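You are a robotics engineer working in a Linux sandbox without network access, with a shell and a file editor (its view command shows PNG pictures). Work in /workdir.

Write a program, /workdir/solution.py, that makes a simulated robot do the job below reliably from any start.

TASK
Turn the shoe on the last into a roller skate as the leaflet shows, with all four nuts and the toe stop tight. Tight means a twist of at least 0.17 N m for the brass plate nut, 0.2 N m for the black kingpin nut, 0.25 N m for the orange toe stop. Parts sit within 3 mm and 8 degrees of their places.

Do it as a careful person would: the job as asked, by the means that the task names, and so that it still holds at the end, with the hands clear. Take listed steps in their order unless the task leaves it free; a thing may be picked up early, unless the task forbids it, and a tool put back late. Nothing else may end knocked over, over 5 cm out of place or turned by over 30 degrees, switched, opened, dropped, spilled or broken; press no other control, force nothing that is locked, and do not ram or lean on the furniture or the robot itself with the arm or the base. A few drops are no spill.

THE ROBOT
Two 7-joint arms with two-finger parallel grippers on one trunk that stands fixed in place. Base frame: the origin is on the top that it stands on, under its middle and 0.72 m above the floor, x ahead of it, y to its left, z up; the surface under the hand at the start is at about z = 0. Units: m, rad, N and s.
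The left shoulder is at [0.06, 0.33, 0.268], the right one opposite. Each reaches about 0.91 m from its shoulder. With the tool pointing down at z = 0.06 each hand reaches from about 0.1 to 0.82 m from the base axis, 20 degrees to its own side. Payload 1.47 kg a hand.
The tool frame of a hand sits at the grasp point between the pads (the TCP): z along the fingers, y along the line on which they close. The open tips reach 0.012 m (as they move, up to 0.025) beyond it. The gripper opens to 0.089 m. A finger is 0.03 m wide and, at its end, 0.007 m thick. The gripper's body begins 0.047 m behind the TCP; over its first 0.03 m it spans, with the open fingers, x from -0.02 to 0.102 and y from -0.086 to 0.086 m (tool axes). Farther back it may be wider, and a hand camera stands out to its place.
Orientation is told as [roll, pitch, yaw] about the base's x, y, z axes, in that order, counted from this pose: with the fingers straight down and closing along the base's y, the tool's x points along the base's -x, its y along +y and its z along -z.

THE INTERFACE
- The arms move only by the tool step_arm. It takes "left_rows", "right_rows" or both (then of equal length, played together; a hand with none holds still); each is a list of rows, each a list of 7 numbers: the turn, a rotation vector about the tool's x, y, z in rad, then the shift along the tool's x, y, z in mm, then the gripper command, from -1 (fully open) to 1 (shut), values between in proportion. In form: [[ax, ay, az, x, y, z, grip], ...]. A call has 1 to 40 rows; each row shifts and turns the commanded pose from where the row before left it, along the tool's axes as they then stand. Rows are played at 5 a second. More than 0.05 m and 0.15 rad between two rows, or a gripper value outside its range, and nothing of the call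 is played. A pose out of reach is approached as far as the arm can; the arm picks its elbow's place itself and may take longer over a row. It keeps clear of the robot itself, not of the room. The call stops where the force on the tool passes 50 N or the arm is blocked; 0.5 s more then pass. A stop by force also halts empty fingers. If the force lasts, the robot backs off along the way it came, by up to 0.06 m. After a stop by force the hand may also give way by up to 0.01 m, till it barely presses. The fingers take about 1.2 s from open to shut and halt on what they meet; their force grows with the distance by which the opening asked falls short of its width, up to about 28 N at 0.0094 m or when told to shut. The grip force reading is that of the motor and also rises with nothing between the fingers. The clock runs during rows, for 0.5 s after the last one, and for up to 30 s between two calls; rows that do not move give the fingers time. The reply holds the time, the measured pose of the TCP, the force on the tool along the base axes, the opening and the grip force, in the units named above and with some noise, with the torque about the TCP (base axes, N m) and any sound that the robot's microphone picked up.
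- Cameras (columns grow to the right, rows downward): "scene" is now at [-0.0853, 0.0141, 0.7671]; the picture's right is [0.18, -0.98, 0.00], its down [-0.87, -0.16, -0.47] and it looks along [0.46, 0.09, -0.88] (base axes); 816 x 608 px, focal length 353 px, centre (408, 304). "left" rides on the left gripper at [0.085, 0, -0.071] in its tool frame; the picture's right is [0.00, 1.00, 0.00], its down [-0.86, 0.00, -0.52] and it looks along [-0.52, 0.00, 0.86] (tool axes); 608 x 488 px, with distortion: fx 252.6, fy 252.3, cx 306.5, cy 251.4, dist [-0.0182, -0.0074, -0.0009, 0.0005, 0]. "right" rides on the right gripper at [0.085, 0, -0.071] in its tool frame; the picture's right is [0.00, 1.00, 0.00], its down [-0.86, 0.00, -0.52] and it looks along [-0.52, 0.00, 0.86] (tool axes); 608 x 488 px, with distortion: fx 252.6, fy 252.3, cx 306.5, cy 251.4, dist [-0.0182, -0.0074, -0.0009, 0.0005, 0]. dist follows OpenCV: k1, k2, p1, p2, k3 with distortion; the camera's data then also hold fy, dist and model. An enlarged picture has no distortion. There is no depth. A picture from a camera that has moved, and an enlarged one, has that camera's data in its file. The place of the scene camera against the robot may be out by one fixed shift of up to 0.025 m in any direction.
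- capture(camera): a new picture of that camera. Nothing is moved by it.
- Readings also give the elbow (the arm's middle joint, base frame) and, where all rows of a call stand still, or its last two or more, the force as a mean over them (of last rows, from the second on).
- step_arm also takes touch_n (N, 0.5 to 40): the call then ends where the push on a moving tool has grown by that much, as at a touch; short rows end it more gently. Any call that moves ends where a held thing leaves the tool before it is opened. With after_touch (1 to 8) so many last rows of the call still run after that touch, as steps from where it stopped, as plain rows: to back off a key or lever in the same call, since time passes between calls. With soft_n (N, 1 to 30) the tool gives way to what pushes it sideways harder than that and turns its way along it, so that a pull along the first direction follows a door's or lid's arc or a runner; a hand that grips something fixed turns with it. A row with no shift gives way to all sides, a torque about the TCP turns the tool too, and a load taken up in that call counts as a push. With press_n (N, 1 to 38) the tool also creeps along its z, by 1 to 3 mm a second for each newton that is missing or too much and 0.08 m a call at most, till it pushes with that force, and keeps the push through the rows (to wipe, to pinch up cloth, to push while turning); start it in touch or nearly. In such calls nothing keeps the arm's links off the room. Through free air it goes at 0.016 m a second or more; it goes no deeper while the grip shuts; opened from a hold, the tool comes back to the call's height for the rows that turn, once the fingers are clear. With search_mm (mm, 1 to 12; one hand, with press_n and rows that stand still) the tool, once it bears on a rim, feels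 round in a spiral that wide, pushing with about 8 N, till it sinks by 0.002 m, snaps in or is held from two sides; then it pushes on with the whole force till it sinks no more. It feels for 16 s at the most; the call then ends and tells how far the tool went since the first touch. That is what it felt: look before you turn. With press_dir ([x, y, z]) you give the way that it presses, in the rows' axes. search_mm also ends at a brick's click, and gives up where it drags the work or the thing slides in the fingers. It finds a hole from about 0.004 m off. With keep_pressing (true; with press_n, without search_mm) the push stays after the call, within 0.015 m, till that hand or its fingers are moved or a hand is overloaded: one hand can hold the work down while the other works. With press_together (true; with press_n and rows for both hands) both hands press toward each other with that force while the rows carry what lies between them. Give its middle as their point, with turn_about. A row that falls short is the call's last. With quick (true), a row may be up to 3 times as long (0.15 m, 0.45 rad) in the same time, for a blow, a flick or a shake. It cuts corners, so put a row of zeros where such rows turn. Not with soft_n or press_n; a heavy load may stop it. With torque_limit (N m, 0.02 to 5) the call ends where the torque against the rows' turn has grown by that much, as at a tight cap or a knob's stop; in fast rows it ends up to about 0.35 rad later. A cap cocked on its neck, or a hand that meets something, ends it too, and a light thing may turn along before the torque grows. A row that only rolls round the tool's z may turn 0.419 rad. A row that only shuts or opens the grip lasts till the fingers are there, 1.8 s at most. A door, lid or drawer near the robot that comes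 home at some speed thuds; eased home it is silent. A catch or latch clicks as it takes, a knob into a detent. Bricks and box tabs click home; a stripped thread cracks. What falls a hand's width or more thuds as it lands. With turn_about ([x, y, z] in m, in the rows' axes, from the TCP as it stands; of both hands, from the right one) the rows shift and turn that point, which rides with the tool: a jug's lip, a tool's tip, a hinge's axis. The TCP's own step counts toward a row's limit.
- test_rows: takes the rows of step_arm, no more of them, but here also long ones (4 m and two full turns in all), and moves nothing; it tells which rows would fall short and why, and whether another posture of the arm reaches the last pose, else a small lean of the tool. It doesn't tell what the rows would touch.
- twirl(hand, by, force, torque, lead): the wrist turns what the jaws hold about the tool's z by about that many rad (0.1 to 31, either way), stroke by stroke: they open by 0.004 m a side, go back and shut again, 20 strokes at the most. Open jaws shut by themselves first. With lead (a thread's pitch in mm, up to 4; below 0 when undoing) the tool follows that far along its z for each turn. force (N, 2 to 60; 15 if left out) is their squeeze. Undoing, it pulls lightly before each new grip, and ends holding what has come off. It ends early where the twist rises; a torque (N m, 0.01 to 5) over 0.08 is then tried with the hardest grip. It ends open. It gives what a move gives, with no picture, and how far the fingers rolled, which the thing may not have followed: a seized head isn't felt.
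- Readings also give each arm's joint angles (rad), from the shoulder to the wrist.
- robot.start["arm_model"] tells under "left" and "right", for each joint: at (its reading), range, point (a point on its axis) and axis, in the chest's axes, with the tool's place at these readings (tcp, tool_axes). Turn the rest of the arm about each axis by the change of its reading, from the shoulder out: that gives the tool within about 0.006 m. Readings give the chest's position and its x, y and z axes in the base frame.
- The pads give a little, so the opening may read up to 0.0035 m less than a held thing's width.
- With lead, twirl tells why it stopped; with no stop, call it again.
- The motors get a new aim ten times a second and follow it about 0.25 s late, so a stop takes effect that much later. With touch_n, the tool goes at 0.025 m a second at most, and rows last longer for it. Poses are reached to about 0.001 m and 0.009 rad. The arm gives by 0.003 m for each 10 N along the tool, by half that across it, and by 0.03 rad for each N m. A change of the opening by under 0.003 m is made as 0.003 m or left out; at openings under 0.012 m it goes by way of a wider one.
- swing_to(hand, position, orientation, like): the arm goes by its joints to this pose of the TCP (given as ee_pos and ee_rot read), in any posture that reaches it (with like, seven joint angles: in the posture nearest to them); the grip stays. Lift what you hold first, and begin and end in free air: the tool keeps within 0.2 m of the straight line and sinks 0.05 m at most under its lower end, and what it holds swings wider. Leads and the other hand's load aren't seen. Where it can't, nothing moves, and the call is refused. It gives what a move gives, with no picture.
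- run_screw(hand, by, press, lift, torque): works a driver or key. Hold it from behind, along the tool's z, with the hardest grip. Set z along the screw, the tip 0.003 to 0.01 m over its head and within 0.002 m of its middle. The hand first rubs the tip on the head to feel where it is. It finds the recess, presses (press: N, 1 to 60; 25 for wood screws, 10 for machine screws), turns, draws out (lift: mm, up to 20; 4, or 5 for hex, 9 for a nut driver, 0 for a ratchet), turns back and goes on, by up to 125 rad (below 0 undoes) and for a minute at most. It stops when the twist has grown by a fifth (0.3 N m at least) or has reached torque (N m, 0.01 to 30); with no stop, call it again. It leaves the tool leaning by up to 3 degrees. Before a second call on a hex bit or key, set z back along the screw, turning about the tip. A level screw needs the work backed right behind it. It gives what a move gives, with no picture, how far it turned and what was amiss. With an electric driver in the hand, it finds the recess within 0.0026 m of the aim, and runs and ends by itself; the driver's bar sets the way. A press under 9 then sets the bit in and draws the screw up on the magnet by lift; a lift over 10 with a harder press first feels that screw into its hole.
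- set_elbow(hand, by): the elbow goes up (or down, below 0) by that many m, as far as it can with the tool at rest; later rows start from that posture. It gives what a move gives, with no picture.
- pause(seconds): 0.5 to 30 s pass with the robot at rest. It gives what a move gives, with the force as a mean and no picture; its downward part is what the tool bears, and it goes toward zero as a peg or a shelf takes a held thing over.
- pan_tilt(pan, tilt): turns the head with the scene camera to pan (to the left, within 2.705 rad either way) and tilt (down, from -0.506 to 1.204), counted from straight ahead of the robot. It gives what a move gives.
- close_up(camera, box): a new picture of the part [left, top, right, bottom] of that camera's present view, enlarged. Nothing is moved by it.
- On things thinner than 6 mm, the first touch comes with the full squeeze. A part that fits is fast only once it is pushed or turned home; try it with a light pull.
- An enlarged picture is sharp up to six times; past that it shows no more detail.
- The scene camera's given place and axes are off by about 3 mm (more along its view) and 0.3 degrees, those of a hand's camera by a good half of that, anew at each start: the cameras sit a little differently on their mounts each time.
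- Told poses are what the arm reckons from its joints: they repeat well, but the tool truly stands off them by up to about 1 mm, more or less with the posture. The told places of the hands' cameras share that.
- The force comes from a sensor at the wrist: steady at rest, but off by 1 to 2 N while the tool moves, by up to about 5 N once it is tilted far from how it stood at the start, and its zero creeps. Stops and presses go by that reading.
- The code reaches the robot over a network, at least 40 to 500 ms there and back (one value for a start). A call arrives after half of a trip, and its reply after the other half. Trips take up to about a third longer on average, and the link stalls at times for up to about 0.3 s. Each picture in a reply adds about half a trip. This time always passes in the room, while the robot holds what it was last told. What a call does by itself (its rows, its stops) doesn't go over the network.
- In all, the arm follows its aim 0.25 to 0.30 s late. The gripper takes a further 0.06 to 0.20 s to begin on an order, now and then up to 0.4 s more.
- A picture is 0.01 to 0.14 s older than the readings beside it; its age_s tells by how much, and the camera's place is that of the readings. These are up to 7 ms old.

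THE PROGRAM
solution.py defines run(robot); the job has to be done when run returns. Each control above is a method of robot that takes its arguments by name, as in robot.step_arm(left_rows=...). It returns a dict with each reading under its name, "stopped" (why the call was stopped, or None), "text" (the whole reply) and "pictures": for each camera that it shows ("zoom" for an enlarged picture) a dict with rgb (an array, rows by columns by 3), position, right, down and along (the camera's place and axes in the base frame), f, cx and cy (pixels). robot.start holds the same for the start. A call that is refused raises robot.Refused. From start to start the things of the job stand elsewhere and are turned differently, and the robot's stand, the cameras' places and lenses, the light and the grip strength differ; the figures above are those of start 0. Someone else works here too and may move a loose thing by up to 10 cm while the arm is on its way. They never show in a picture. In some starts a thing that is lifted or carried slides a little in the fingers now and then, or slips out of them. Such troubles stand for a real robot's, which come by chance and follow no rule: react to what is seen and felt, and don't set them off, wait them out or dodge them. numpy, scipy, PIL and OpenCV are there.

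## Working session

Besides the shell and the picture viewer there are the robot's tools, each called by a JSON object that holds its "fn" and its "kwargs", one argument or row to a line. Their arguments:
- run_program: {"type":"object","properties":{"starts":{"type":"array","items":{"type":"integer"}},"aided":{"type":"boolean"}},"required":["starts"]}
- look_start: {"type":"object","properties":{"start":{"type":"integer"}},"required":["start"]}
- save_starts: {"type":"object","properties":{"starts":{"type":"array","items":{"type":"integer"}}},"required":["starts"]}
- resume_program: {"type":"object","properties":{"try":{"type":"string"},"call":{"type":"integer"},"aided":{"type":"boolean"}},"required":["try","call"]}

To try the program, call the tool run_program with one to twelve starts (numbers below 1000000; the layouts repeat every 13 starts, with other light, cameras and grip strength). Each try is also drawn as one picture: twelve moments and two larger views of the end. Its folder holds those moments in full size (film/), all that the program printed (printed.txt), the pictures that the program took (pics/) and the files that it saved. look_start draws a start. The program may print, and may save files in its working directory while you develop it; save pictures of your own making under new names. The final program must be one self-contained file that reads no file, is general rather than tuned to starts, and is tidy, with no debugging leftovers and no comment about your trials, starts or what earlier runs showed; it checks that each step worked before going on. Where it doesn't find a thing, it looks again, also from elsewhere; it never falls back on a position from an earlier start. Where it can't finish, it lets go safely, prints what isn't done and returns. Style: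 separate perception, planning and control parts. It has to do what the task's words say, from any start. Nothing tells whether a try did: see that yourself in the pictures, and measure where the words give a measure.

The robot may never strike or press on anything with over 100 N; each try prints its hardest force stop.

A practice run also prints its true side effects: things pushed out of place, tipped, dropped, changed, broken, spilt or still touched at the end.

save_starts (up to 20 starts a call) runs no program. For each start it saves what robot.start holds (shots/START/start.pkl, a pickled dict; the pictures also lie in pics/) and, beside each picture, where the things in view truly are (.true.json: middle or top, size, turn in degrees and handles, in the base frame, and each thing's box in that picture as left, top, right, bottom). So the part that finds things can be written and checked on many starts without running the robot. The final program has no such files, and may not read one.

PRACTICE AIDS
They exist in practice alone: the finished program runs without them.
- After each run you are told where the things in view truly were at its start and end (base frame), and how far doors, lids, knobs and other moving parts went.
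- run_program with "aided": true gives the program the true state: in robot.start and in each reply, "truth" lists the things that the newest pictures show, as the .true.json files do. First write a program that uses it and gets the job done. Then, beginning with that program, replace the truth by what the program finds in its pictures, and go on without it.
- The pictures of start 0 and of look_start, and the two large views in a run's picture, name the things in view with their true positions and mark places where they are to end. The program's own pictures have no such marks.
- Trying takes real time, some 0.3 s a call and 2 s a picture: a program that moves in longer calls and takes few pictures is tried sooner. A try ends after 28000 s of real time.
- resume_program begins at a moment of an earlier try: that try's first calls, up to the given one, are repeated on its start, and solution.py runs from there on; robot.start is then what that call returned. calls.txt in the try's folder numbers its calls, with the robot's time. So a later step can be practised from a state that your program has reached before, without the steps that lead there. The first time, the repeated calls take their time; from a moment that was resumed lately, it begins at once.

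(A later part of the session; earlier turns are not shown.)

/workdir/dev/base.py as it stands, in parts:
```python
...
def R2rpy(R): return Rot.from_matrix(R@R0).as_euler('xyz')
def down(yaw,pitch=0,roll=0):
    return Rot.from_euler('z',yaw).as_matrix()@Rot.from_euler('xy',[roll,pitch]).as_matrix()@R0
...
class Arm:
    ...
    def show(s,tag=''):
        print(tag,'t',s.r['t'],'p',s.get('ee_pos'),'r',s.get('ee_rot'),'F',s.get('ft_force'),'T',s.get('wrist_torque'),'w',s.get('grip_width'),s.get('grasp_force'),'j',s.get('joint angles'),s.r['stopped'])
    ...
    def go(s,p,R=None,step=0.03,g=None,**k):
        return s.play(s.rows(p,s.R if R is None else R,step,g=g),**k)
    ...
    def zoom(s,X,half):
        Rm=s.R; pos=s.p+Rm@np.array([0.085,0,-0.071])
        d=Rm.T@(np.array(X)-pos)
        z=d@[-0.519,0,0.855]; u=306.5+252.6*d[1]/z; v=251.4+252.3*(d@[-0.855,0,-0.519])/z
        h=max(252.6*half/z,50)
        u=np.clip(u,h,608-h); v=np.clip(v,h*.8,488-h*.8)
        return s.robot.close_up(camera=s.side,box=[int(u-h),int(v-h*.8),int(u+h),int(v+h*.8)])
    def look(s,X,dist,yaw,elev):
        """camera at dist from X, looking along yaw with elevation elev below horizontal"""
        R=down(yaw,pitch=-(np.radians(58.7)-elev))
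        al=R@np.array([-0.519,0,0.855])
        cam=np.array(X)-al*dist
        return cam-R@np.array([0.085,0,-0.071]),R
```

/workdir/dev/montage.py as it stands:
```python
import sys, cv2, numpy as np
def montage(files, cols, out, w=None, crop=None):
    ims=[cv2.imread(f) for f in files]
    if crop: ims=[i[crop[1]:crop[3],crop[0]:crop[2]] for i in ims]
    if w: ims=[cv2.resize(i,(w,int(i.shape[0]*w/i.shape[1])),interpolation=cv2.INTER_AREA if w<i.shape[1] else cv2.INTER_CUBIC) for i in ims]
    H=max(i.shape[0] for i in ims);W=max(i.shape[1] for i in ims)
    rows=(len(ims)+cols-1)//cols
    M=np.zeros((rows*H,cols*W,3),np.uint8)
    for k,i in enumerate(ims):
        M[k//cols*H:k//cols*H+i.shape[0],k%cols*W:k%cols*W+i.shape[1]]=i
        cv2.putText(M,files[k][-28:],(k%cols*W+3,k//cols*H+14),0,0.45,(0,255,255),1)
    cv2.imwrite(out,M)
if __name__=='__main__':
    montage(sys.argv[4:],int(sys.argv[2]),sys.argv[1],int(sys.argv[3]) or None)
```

View /workdir/dev/m1.png

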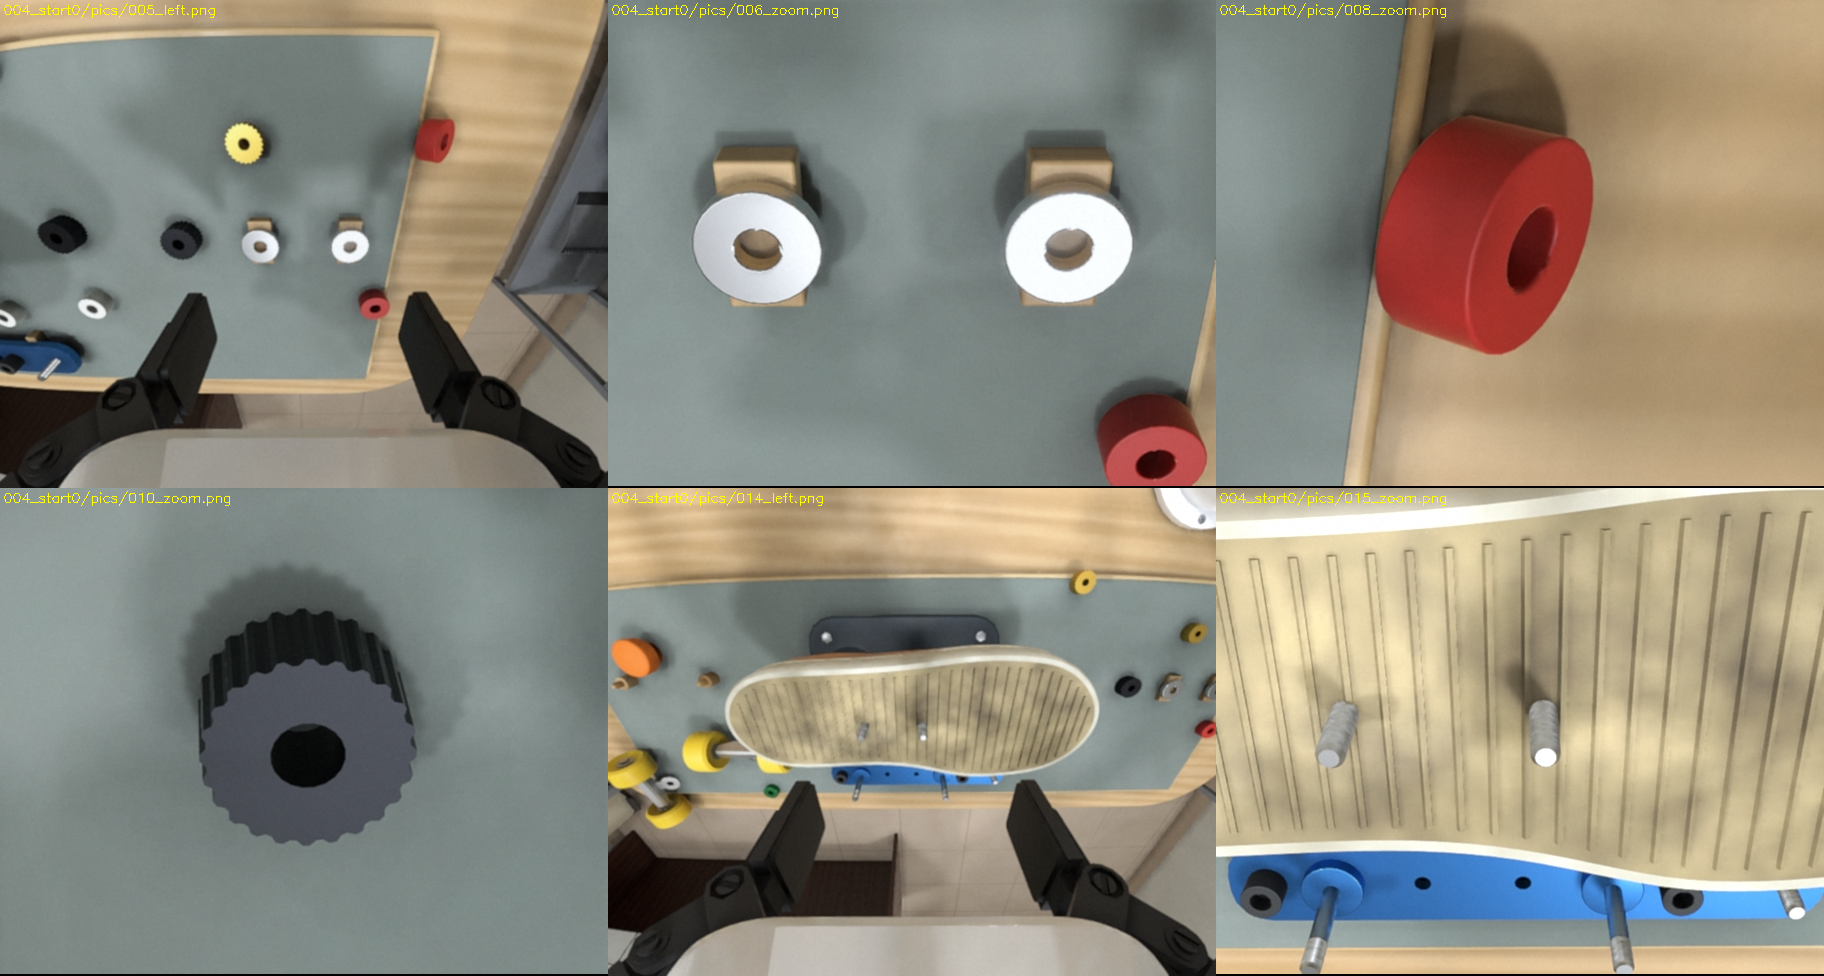

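View /workdir/dev/m2.png

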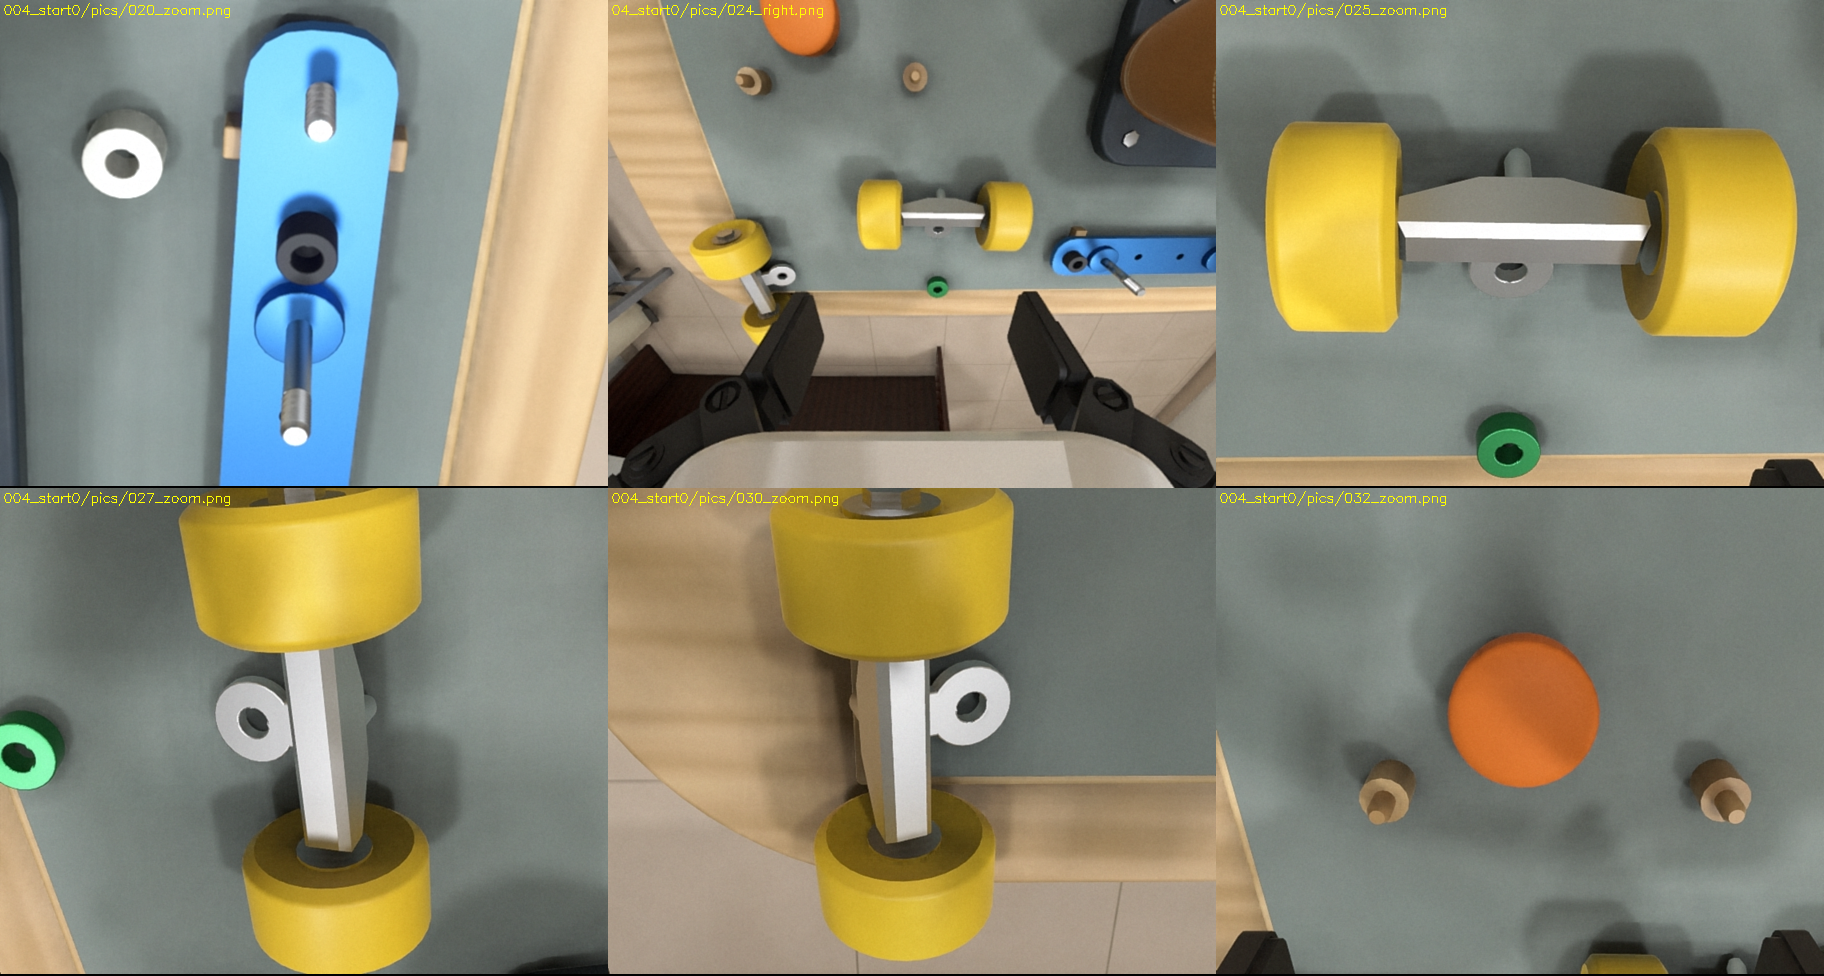

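{"fn": "save_starts", "kwargs": {
  "starts": [13,14,21,26,1000,1001,1002]
}}

```text
shots/13: start.pkl, pics/000_scene.true.json, pics/000_right.true.json, pics/000_left.true.json
shots/14: start.pkl, pics/000_scene.true.json, pics/000_right.true.json, pics/000_left.true.json
shots/21: start.pkl, pics/000_scene.true.json, pics/000_right.true.json, pics/000_left.true.json
shots/26: start.pkl, pics/000_scene.true.json, pics/000_right.true.json, pics/000_left.true.json
shots/1000: start.pkl, pics/000_scene.true.json, pics/000_right.true.json, pics/000_left.true.json
shots/1001: start.pkl, pics/000_scene.true.json, pics/000_right.true.json, pics/000_left.true.json
shots/1002: start.pkl, pics/000_scene.true.json, pics/000_right.true.json, pics/000_left.true.json
```

```bash
cd /workdir; python3 - <<'E'
import json,pickle,numpy as np
for s in [0,13,26,1001,1,14,1002,8,21,12,1000]:
    th={}
    for c in ['scene','left','right']:
        for t in json.load(open(f'shots/{s}/pics/000_{c}.true.json'))['things']:
            th[(t['name'],tuple(t['centre']))]=t
    st=pickle.load(open(f'shots/{s}/start.pkl','rb'))
    print('==',s,st['left_ee_pos'],st['right_ee_pos'],st['head pan, tilt'],st['pictures']['scene']['f'],st['pictures']['left']['cx'],st['pictures']['left']['dist'],[ (k[1],th[k]['yaw'],th[k]['tilt']) for k in sorted(th) if k[0] in('skate shoe','orange toe stop')])
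np.set_printoptions(precision=4,suppress=True,linewidth=150)
from scipy.spatial.transform import Rotation as Rot
for s in (0,1):
  st=pickle.load(open(f'shots/{s}/start.pkl','rb'))
  for side in ('left','right'):
    m=st['arm_model'][side]
    P=np.array(m['point']);A=np.array(m['axis']);tcp=np.array(m['tcp']);T=np.array(m['tool_axes']).T
    for i in range(7):
        R=Rot.from_rotvec(A[i]/np.linalg.norm(A[i])*-m['at'][i]).as_matrix()
        P[i+1:]=(P[i+1:]-P[i])@R.T+P[i];A[i+1:]=A[i+1:]@R.T;tcp=R@(tcp-P[i])+P[i];T=R@T
    if s==0: print(side,np.c_[P,A],tcp,T,sep='\n')
E
```

```text
== 0 [0.3699, 0.128, 0.4162] [0.3676, -0.1343, 0.3679] [0.187, 1.082] 353.0 306.5 [-0.0182 -0.0074 -0.0009  0.0005  0.    ] [((0.24, -0.265, 0.027), 165.0, 0), ((0.267, 0.05, 0.09), 90.0, 0)]
== 13 [0.3598, 0.1546, 0.3597] [0.3572, -0.1603, 0.3622] [0.11, 1.058] 330.5 306.5 [-0.0182 -0.0074 -0.0009  0.0005  0.    ] [((0.24, -0.265, 0.027), 165.0, 0), ((0.267, 0.05, 0.09), 90.0, 0)]
== 26 [0.3609, 0.1517, 0.3743] [0.3526, -0.1704, 0.3905] [0.175, 1.094] 355.7 306.5 [-0.0182 -0.0074 -0.0009  0.0005  0.    ] [((0.24, -0.265, 0.027), 165.0, 0), ((0.267, 0.05, 0.09), 90.0, 0)]
== 1001 [0.356, 0.1621, 0.4406] [0.3564, -0.1618, 0.4006] [0.169, 1.072] 349.5 306.5 [-0.0182 -0.0074 -0.0009  0.0005  0.    ] [((0.24, -0.265, 0.027), 165.0, 0), ((0.267, 0.05, 0.09), 90.0, 0)]
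== 1 [0.3771, 0.1067, 0.342] [0.3432, -0.1884, 0.4302] [-0.087, 1.094] 320.5 306.5 [-0.0182 -0.0074 -0.0009  0.0005  0.    ] [((0.388, -0.34, 0.027), -66.0, 0), ((0.267, 0.05, 0.09), 90.0, 0)]
== 14 [0.3778, 0.1024, 0.3672] [0.3442, -0.1868, 0.3985] [-0.014, 1.084] 335.7 306.5 [-0.0182 -0.0074 -0.0009  0.0005  0.    ] [((0.388, -0.34, 0.027), -66.0, 0), ((0.267, 0.05, 0.09), 90.0, 0)]
== 1002 [0.3591, 0.1564, 0.4239] [0.3558, -0.1625, 0.4128] [-0.063, 1.091] 356.0 306.5 [-0.0182 -0.0074 -0.0009  0.0005  0.    ] [((0.388, -0.34, 0.027), -66.0, 0), ((0.267, 0.05, 0.09), 90.0, 0)]
== 8 [0.354, 0.1666, 0.3528] [0.3405, -0.1941, 0.4079] [-0.033, 1.098] 363.5 306.5 [-0.0182 -0.0074 -0.0009  0.0005  0.    ] [((0.241, -0.436, 0.016), 135.0, 180), ((0.267, 0.05, 0.09), 90.0, 0)]
== 21 [0.3671, 0.137, 0.3798] [0.3577, -0.1606, 0.3583] [0.098, 1.084] 325.5 306.5 [-0.0182 -0.0074 -0.0009  0.0005  0.    ] [((0.241, -0.436, 0.016), 135.0, 180), ((0.267, 0.05, 0.09), 90.0, 0)]
== 12 [0.3411, 0.193, 0.3867] [0.3747, -0.1137, 0.3435] [0.014, 1.094] 327.0 306.5 [-0.0182 -0.0074 -0.0009  0.0005  0.    ] [((0.461, -0.261, 0.027), -93.0, 0), ((0.267, 0.05, 0.09), 90.0, 0)]
== 1000 [0.3402, 0.1936, 0.4182] [0.3844, -0.0751, 0.4165] [0.124, 1.058] 317.7 306.5 [-0.0182 -0.0074 -0.0009  0.0005  0.    ] [((0.461, -0.261, 0.027), -93.0, 0), ((0.267, 0.05, 0.09), 90.0, 0)]
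left
[[ 0.06    0.33    0.      0.      0.     -1.    ]
 [ 0.06    0.33    0.      0.0001  1.      0.    ]
 [ 0.06    0.33    0.293   0.0001  0.     -1.    ]
 [ 0.1125  0.33    0.293  -0.      0.9999  0.    ]
 [ 0.035   0.33    0.6355  0.0001  0.     -1.    ]
 [ 0.035   0.33    0.6355 -0.      1.      0.0001]
 [-0.0411  0.33    0.7324  0.0001  0.0001 -1.    ]]
[-0.0412  0.3299  0.8822]
[[-1.      0.     -0.0001]
 [-0.     -1.     -0.0001]
 [-0.0001 -0.0001  1.    ]]
right
[[ 0.06   -0.33    0.      0.      0.      1.    ]
 [ 0.06   -0.33    0.      0.0001  1.      0.    ]
 [ 0.06   -0.33    0.2931 -0.0001  0.      1.    ]
 [ 0.1125 -0.33    0.2931  0.      1.      0.    ]
 [ 0.035  -0.33    0.6355 -0.0001 -0.0001  1.    ]
 [ 0.035  -0.33    0.6355 -0.      1.      0.    ]
 [-0.041  -0.3301  0.7325 -0.0002 -0.0001  1.    ]]
[-0.0411 -0.3301  0.8823]
[[-1.      0.0001 -0.0002]
 [-0.0001 -1.     -0.0001]
 [-0.0002 -0.0001  1.    ]]
```

```bash
cd /workdir; cat > dev/kin.py <<'E'
class Kin:
    def __init__(s,model,chest):
        s.at=np.array(model['at']); s.lo,s.hi=np.array(model['range']).T
        s.P=np.array(model['point'])+chest; s.A=np.array(model['axis']); s.A/=np.linalg.norm(s.A,axis=1)[:,None]
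        s.tcp=np.array(model['tcp'])+chest; s.T=Rot.from_matrix(np.array(model['tool_axes']).T).as_matrix()
        s.K=np.array([[[0,-a[2],a[1]],[a[2],0,-a[0]],[-a[1],a[0],0]] for a in s.A]); s.K2=s.K@s.K
    def fk(s,q):
        R=np.eye(3); t=np.zeros(3); P=np.empty((7,3)); A=np.empty((7,3))
        for i,d in enumerate(q-s.at):
            P[i]=R@s.P[i]+t; A[i]=R@s.A[i]
            R=R@(np.eye(3)+np.sin(d)*s.K[i]+(1-np.cos(d))*s.K2[i])
            t=P[i]-R@s.P[i]
        return R@s.tcp+t,R@s.T,P,A
    def ik(s,p,R,q,rest=None,n=80):
        q=np.array(q,float)
        for it in range(n):
            pp,RR,P,A=s.fk(q)
            e=np.r_[p-pp,0.3*Rot.from_matrix(R@RR.T).as_rotvec()]
            J=np.r_[np.cross(A,pp-P).T,0.3*A.T]
            Ji=J.T@np.linalg.inv(J@J.T+1e-4*np.eye(6))
            dq=Ji@e
            if rest is not None and it<n-15:
                g=np.zeros(7); g[2]=-q[2]; g[4]=-q[4]
                dq+=0.3*(np.eye(7)-Ji@J)@g
            elif np.linalg.norm(e)<1e-5: break
            q=np.clip(q+dq/max(1,np.abs(dq).max()/0.3),s.lo,s.hi)
        return q,np.linalg.norm(e)
    def std(s,p,R):
        sg=np.sign(s.A[0,2]); az=np.arctan2(*(p-s.P[0])[1::-1]); yaw=np.arctan2(-R[1,0],-R[0,0])
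        j7=sg*((az-yaw)%(2*np.pi)-np.pi)
        return s.ik(p,R,[sg*az,-0.4,0,2.4,0,1.1,j7],rest=True)
def swing(a,p,R):
    if not hasattr(a,'k'): a.k=Kin(a.robot.start['arm_model'][a.side],np.array([0,0,0.268]))
    q,e=a.k.std(np.array(p),R)
    try:
        t0=a.r['t']
        a.r=a.robot.swing_to(hand=a.side,position=[float(x) for x in p],orientation=[float(x) for x in R2rpy(R)],like=[float(x) for x in q])
        print('swing',np.round(p,3),q.round(2),round(e,4),'dt',round(a.r['t']-t0,1)); a.show()
        return True
    except a.robot.Refused as x:
        print('refused',np.round(p,3),q.round(2),e,x); return False
E
cat dev/base.py dev/kin.py > dev/lib.py; python3 - <<'E'
import sys,pickle,json; sys.path.insert(0,'dev')
from lib import *
np.set_printoptions(precision=3,suppress=True,linewidth=150)
s=json.load(open('runs/003_start0/pics/002_scene.json'))
def ray(s,u,v): return np.array(s['along'])+np.array(s['right'])*(u-s['cx'])/s['f']+np.array(s['down'])*(v-s['cy'])/s['f']
def hit(s,u,v,z): d=ray(s,u,v); return np.array(s['position'])+d*(z-s['position'][2])/d[2]
a,b=hit(s,194,342,0),hit(s,369,420,0); print(a,b,np.linalg.norm(a-b))
for z in (0.25,0.3,0.35): c,d=hit(s,20,391,z),hit(s,294,533,z); print(c,d,np.linalg.norm(c-d))
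for uv in [(305,167),(622,245),(615,362),(300,157),(660,260),(645,560),(460,575),(330,525),(240,230)]: print(uv,hit(s,*uv,0.0))
st=pickle.load(open('shots/0/start.pkl','rb'))
k=Kin(st['arm_model']['left'],np.array([0,0,0.268]))
for r in (0.11,0.14,0.17,0.2,0.22,0.25,0.3):
  for z in (0.035,0.1,0.2,0.3):
    q,e=k.std(np.array([0.06+r,0.33,z]),down(1.57)); print(r,z,q,round(e,4),k.fk(q)[2][3])
E
```

```text
[-0.042  0.533  0.   ] [-0.082  0.108  0.   ] 0.4270299040111708
[-0.197  0.562  0.25 ] [-0.24   0.123  0.25 ] 0.44169963057156725
[-0.187  0.509  0.3  ] [-0.226  0.112  0.3  ] 0.39830214279680126
[-0.177  0.456  0.35 ] [-0.212  0.102  0.35 ] 0.3549046550220355
(305, 167) [ 0.484  0.493 -0.   ]
(622, 245) [ 0.49  -0.351  0.   ]
(615, 362) [ 0.189 -0.362  0.   ]
(300, 157) [ 0.512  0.52  -0.   ]
(660, 260) [ 0.475 -0.443  0.   ]
(645, 560) [-0.161 -0.447  0.   ]
(460, 575) [-0.281 -0.134  0.   ]
(330, 525) [-0.278  0.115  0.   ]
(240, 230) [0.25  0.569 0.   ]
0.11 0.035 [-0.001 -2.025  0.     3.159 -0.     1.94  -1.572] 0.13 [-0.226  0.33   0.187]
0.11 0.1 [-0.001 -1.999  0.     3.159 -0.     1.801 -1.572] 0.091 [-0.228  0.33   0.194]
0.11 0.2 [-0.001 -1.575  0.     2.997 -0.     1.72  -1.572] 0.0 [-0.233  0.33   0.319]
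0.11 0.3 [-0.001 -1.359  0.     2.661 -0.     1.84  -1.572] 0.0 [-0.215  0.33   0.381]
0.14 0.035 [-0.001 -2.025  0.     3.159 -0.     1.736 -1.572] 0.1703 [-0.226  0.33   0.187]
0.14 0.1 [-0.001 -1.52   0.     3.159 -0.     1.385 -1.572] 0.0674 [-0.23   0.33   0.335]
0.14 0.2 [-0.    -1.392  0.     2.97  -0.     1.564 -1.572] 0.0 [-0.219  0.33   0.372]
0.14 0.3 [-0.    -1.242  0.     2.643 -0.     1.741 -1.572] 0.0 [-0.2    0.33   0.412]
0.17 0.035 [-0.    -0.89   0.     3.159 -0.     0.719 -1.572] 0.1 [-0.135  0.33   0.493]
0.17 0.1 [-0.    -1.151  0.     3.159 -0.     1.094 -1.572] 0.0244 [-0.186  0.33   0.435]
0.17 0.2 [-0.    -1.213  0.     2.93  -0.     1.425 -1.572] 0.0 [-0.196  0.33   0.42 ]
0.17 0.3 [-0.    -1.122  0.     2.614 -0.     1.65  -1.572] 0.0 [-0.181  0.33   0.442]
0.2 0.035 [-0.    -0.551  0.     3.159 -0.     0.501 -1.572] 0.0218 [-0.049  0.33   0.545]
0.2 0.1 [-0.    -0.894  0.     3.115 -0.     0.92  -1.572] 0.0 [-0.135  0.33   0.493]
0.2 0.2 [-0.    -1.044  0.     2.877 -0.     1.308 -1.572] 0.0 [-0.167  0.33   0.461]
0.2 0.3 [-0.    -1.002  0.     2.575 -0.     1.569 -1.572] 0.0 [-0.159  0.33   0.47 ]
0.22 0.035 [-0.    -0.433  0.     3.123 -0.     0.452 -1.572] 0.0 [-0.015  0.33   0.556]
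0.22 0.1 [-0.    -0.757  0.     3.057 -0.     0.842 -1.572] 0.0 [-0.103  0.33   0.517]
0.22 0.2 [-0.    -0.938  0.     2.837 -0.     1.243 -1.572] 0.0 [-0.145  0.33   0.484]
0.22 0.3 [-0.    -0.923  0.     2.545 -0.     1.52  -1.572] 0.0 [-0.142  0.33   0.487]
0.25 0.035 [-0.    -0.297  0.     3.022 -0.     0.417 -1.572] 0.0 [0.024 0.33  0.564]
0.25 0.1 [-0.    -0.587  0.     2.967 -0.     0.762 -1.572] 0.0 [-0.058  0.33   0.541]
0.25 0.2 [-0.    -0.79   0.     2.769 -0.     1.163 -1.572] 0.0 [-0.111  0.33   0.512]
0.25 0.3 [-0.    -0.806  0.     2.491 -0.     1.457 -1.572] 0.0 [-0.115  0.33   0.509]
0.3 0.035 [-0.    -0.121  0.     2.854 -0.     0.409 -1.572] 0.0 [0.077 0.33  0.565]
0.3 0.1 [-0.    -0.361  0.     2.81  -0.     0.693 -1.572] 0.0 [0.006 0.33  0.561]
0.3 0.2 [-0.    -0.569  0.     2.641 -0.     1.07  -1.572] 0.0 [-0.054  0.33   0.543]
0.3 0.3 [-0.    -0.618  0.     2.385 -0.     1.375 -1.572] 0.0 [-0.067  0.33   0.537]
```

```bash
cd /workdir; cat > dev/e2.py <<'E'
def run(robot):
    L=Arm(robot,'left'); Rr=Arm(robot,'right')
    rad=np.radians
    def view(a,X,dist,yaw,el,half,via=True):
        p,R=a.look(X,dist,rad(yaw),rad(el))
        if via:
            if not swing(a,[p[0],p[1],max(p[2],0.3)],R): return
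        a.go(p,R); a.show('at')
        a.zoom(X,half)
        if via: a.go([p[0],p[1],max(p[2],0.3)],R)
    swing(L,[0.3,0.4,0.3],down(1.57))
    T=[0.272,-0.181,0.038]
    view(Rr,T,0.22,-180,85,0.075)
    view(Rr,T,0.25,-270,45,0.075)
    view(Rr,T,0.25,-90,45,0.075)
    view(Rr,[0.42,-0.362,0.025],0.25,-180,40,0.05)
    view(Rr,[0.42,-0.362,0.025],0.25,-90,40,0.05)
    swing(Rr,[0.3,-0.4,0.3],down(-1.57))
    view(L,[0.412,0.053,0.04],0.3,180,80,0.14)
    view(L,[0.412,0.053,0.04],0.3,180,50,0.14)
    view(L,[0.267,0.05,0.16],0.25,180,35,0.15)
    view(L,[0.267,0.05,0.16],0.25,0,40,0.05)
    view(L,[0.267,0.05,0.16],0.25,180,40,0.05)
    view(L,[0.287,0.4,0.02],0.25,180,40,0.06)
    robot.capture(camera='scene')
E
cat dev/base.py dev/kin.py dev/e2.py > solution.py
```

```text
(no output)
```

{"fn": "run_program", "kwargs": {
  "starts": [2]
}}

```text
start 2: the program ran to its end; ended at 73 s after 47 calls; force stops 0; side effects: none; picture: runs/006_start2/film.png
truly, at the start (base frame, m): blue skate plate middle [0.412, 0.053, 0.049], turned 90.0 degrees; red truck cushion middle [0.203, 0.292, 0.017], turned 139.0 degrees; skate truck middle [0.272, -0.181, 0.038], turned 90.0 degrees; white truck cushion middle [0.459, 0.281, 0.017], turned 137.0 degrees; cushion retainer middle [0.287, 0.369, 0.021], turned 90.0 degrees; red truck cushion middle [0.24, 0.396, 0.017], turned 64.0 degrees; skate truck middle [0.298, -0.359, 0.034], turned 91.0 degrees; white truck cushion middle [0.332, 0.369, 0.017], turned 19.0 degrees; cushion retainer middle [0.287, 0.431, 0.021], turned 90.0 degrees; green toe spacer middle [0.184, -0.127, 0.016], turned 84.0 degrees; brass plate nut middle [0.364, 0.484, 0.01], turned 179.0 degrees; black kingpin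 nut middle [0.385, 0.23, 0.017], turned 37.0 degrees; brass plate nut middle [0.431, 0.406, 0.017], turned -152.0 degrees; black kingpin nut middle [0.442, 0.349, 0.017], turned -121.0 degrees; orange toe stop middle [0.42, -0.362, 0.027], turned -30.0 degrees; skate shoe middle [0.267, 0.05, 0.09], turned 90.0 degrees
truly, at the end (base frame, m): blue skate plate middle [0.412, 0.053, 0.049], turned 90.0 degrees; red truck cushion middle [0.203, 0.292, 0.017], turned 139.0 degrees; skate truck middle [0.272, -0.181, 0.038], turned 90.0 degrees; white truck cushion middle [0.459, 0.281, 0.017], turned 137.0 degrees; cushion retainer middle [0.287, 0.369, 0.021], turned 90.0 degrees; red truck cushion middle [0.24, 0.396, 0.017], turned 64.0 degrees; skate truck middle [0.298, -0.359, 0.034], turned 91.0 degrees; white truck cushion middle [0.332, 0.369, 0.017], turned 19.0 degrees; cushion retainer middle [0.287, 0.431, 0.021], turned 90.0 degrees; green toe spacer middle [0.184, -0.127, 0.016], turned 84.0 degrees; brass plate nut middle [0.364, 0.484, 0.01], turned 179.0 degrees; black kingpin nut middle [0.385, 0.23, 0.017], turned 37.0 degrees; brass plate nut middle [0.431, 0.406, 0.017], turned -152.0 degrees; black kingpin nut middle [0.442, 0.349, 0.017], turned -121.0 degrees; orange toe stop middle [0.42, -0.362, 0.027], turned -30.0 degrees; skate shoe middle [0.267, 0.05, 0.09], turned 90.0 degrees
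 -0.32  0.11  2.25 -0.27  0.95  0.89] 0.0 dt 39.9
 t 42.2 p [0.4108, 0.0527, 0.2998] r [-0.002, 0.368, 3.138] F [0.2, 0.4, -0.6] T [-0.07, -0.01, -0.03] w 0.0887 0.1 j [0.63, -0.314, 0.133, 2.248, -0.26, 0.949, 0.883] None
at t 43.5 p [0.4101, 0.053, 0.2389] r [-0.003, 0.373, 3.138] F [-0.1, 0.5, -0.3] T [-0.08, -0.04, -0.03] w 0.0887 0.0 j [0.607, -0.265, 0.152, 2.381, -0.312, 0.775, 0.953] None
swing [0.51  0.053 0.3  ] [0.5  0.29 0.02 1.44 0.07 1.54 0.51] 0.0 dt 1.8
 t 46.9 p [0.5102, 0.0528, 0.3005] r [-0.001, -0.15, 3.138] F [0.3, 0.1, 0.0] T [-0.02, 0.04, 0.0] w 0.0887 0.1 j [0.497, 0.293, 0.026, 1.44, 0.065, 1.539, 0.513] None
at t 48.2 p [0.5098, 0.0531, 0.2122] r [0.005, -0.152, -3.136] F [0.3, 0.0, 0.5] T [0.01, 0.04, 0.0] w 0.0887 0.0 j [0.492, 0.309, 0.03, 1.67, 0.075, 1.292, 0.501] None
swing [0.365 0.05  0.3  ] [0.59 0.06 0.01 1.75 0.23 1.68 0.59] 0.0 dt 2.0
 t 51.6 p [0.366, 0.0501, 0.2999] r [-0.003, -0.41, 3.14] F [0.5, -0.2, 0.3] T [0.03, 0.04, -0.01] w 0.0887 0.0 j [0.513, 0.059, 0.093, 1.752, 0.222, 1.674, 0.588] None
at t 53.3 p [0.3651, 0.0498, 0.2728] r [0.007, -0.419, -3.138] F [0.3, 0.0, 0.2] T [0.01, 0.03, 0.0] w 0.0887 0.0 j [0.511, 0.063, 0.093, 1.826, 0.234, 1.599, 0.574] None
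swing [0.179 0.05  0.3  ] [ 1.19 -0.7   0.16  2.47 -0.22  1.28 -1.77] 0.0 dt 3.5
 t 57.8 p [0.1788, 0.0502, 0.2999] r [0.002, -0.327, 0.0] F [0.0, 0.3, -0.4] T [-0.05, -0.02, -0.02] w 0.0887 0.1 j [1.19, -0.693, 0.162, 2.473, -0.222, 1.281, -1.766] None
at t 58.7 p [0.1793, 0.0497, 0.2812] r [0.002, -0.326, 0.004] F [-0.1, 0.3, -0.3] T [-0.05, -0.03, -0.02] w 0.0887 0.0 j [1.189, -0.689, 0.166, 2.522, -0.225, 1.23, -1.749] None
swing [0.355 0.05  0.3  ] [ 0.65 -0.03 -0.01  1.85  0.19  1.59  0.62] 0.0 dt 3.5
 t 63.2 p [0.3552, 0.05, 0.2997] r [-0.002, -0.326, -3.14] F [0.1, 0.0, 0.1] T [0.0, 0.01, 0.0] w 0.0887 0.0 j [0.628, -0.031, 0.012, 1.85, 0.192, 1.588, 0.62] None
at t 64.1 p [0.3551, 0.05, 0.2814] r [-0.001, -0.326, 3.142] F [0.4, 0.2, 0.3] T [-0.02, 0.04, 0.01] w 0.0887 0.1 j [0.628, -0.028, 0.016, 1.899, 0.194, 1.538, 0.611] None
swing [0.375 0.4   0.3  ] [-0.19 -0.25  0.01  2.07 -0.05  1.65 -0.17] 0.0 dt 2.5
 t 67.7 p [0.3762, 0.3991, 0.3002] r [0.0, -0.328, -3.14] F [0.1, -0.2, 0.1] T [0.02, 0.01, -0.01] w 0.0887 0.1 j [-0.185, -0.25, 0.012, 2.063, -0.052, 1.653, -0.169] None
at t 69.6 p [0.3757, 0.4002, 0.141] r [0.0, -0.33, -3.14] F [0.6, 0.3, 0.5] T [-0.04, 0.04, 0.01] w 0.0887 0.0 j [-0.183, -0.108, 0.002, 2.395, -0.063, 1.182, -0.145] None
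```

```bash
cd /workdir; head -14 runs/006_start2/printed.txt | cut -c1-220; F=(runs/006_start2/pics/*zoom.png); echo ${#F[@]}; python3 dev/montage.py dev/m1.png 3 0 ${F[@]:0:6};  python3 dev/montage.py dev/m2.png 3 0 ${F[@]:6} runs/006_start2/pics/0[1-9]*scene.png
```

```text
swing [0.3 0.4 0.3] [-0.28 -0.81  0.    2.49 -0.    1.46 -1.86] 0.0 dt 2.3
 t 2.3 p [0.2997, 0.3998, 0.2997] r [0.0, 0.003, 1.573] F [0.2, -0.2, 0.1] T [0.03, 0.03, 0.0] w 0.0887 0.1 j [-0.283, -0.806, -0.002, 2.492, 0.002, 1.457, -1.852] None
swing [ 0.246 -0.181  0.3  ] [ 0.71 -1.21  0.2   2.77 -0.14  1.26  0.83] 0.0 dt 7.0
 t 7.0 p [0.2464, -0.1806, 0.3] r [0.0, 0.457, -3.138] F [0.1, -0.6, 0.2] T [0.09, 0.03, 0.04] w 0.0887 0.1 j [0.691, -1.211, 0.211, 2.765, -0.131, 1.257, 0.817] None
at t 9.0 p [0.2465, -0.1814, 0.1557] r [-0.002, 0.463, 3.133] F [0.2, -0.7, 0.4] T [0.09, 0.05, 0.05] w 0.0887 0.0 j [0.923, -1.19, 0.073, 3.163, -0.386, 0.932, 1.164] None
swing [ 0.272 -0.258  0.3  ] [ 0.26 -0.97 -0.12  2.59  0.14  1.48  1.75] 0.0 dt 1.8
 t 12.6 p [0.2721, -0.2584, 0.3003] r [-0.002, -0.243, 1.569] F [-0.4, -0.2, 0.0] T [0.02, -0.07, -0.02] w 0.0887 0.0 j [0.253, -0.97, -0.117, 2.588, 0.141, 1.475, 1.745] None
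at t 14.2 p [0.2712, -0.2582, 0.1659] r [-0.002, -0.241, 1.574] F [0.0, -0.3, 0.2] T [0.03, -0.01, -0.01] w 0.0887 0.0 j [0.237, -0.956, -0.14, 2.964, 0.14, 1.096, 1.66] None
swing [ 0.272 -0.104  0.3  ] [ 0.88 -0.42  0.04  2.22 -0.13  1.53 -0.64] 0.0 dt 3.5
 t 19.6 p [0.2719, -0.1034, 0.2998] r [0.002, -0.236, -1.573] F [-0.1, 0.0, -0.2] T [0.0, -0.01, 0.01] w 0.0887 0.0 j [0.902, -0.421, 0.021, 2.222, -0.134, 1.529, -0.63] None
at t 21.3 p [0.272, -0.1043, 0.1665] r [-0.003, -0.243, -1.573] F [0.1, 0.0, 0.2] T [0.03, 0.02, 0.01] w 0.0887 0.0 j [0.883, -0.312, 0.031, 2.52, -0.15, 1.133, -0.579] None
swing [ 0.508 -0.362  0.3  ] [-0.06  0.18 -0.    1.58 -0.02  1.71 -0.06] 0.0 dt 2.8
 t 25.9 p [0.5084, -0.3617, 0.2998] r [-0.003, -0.327, -3.14] F [0.2, 0.1, 0.1] T [-0.01, 0.03, 0.0] w 0.0887 0.0 j [-0.04, 0.185, -0.024, 1.574, -0.014, 1.707, -0.066] None
at t 28.5 p [0.5087, -0.3631, 0.1465] r [-0.003, -0.327, -3.138] F [0.2, 0.3, -0.1] T [-0.04, 0.04, 0.0] w 0.0887 0.0 j [-0.042, 0.278, -0.024, 1.897, -0.014, 1.293, -0.063] None
11
```

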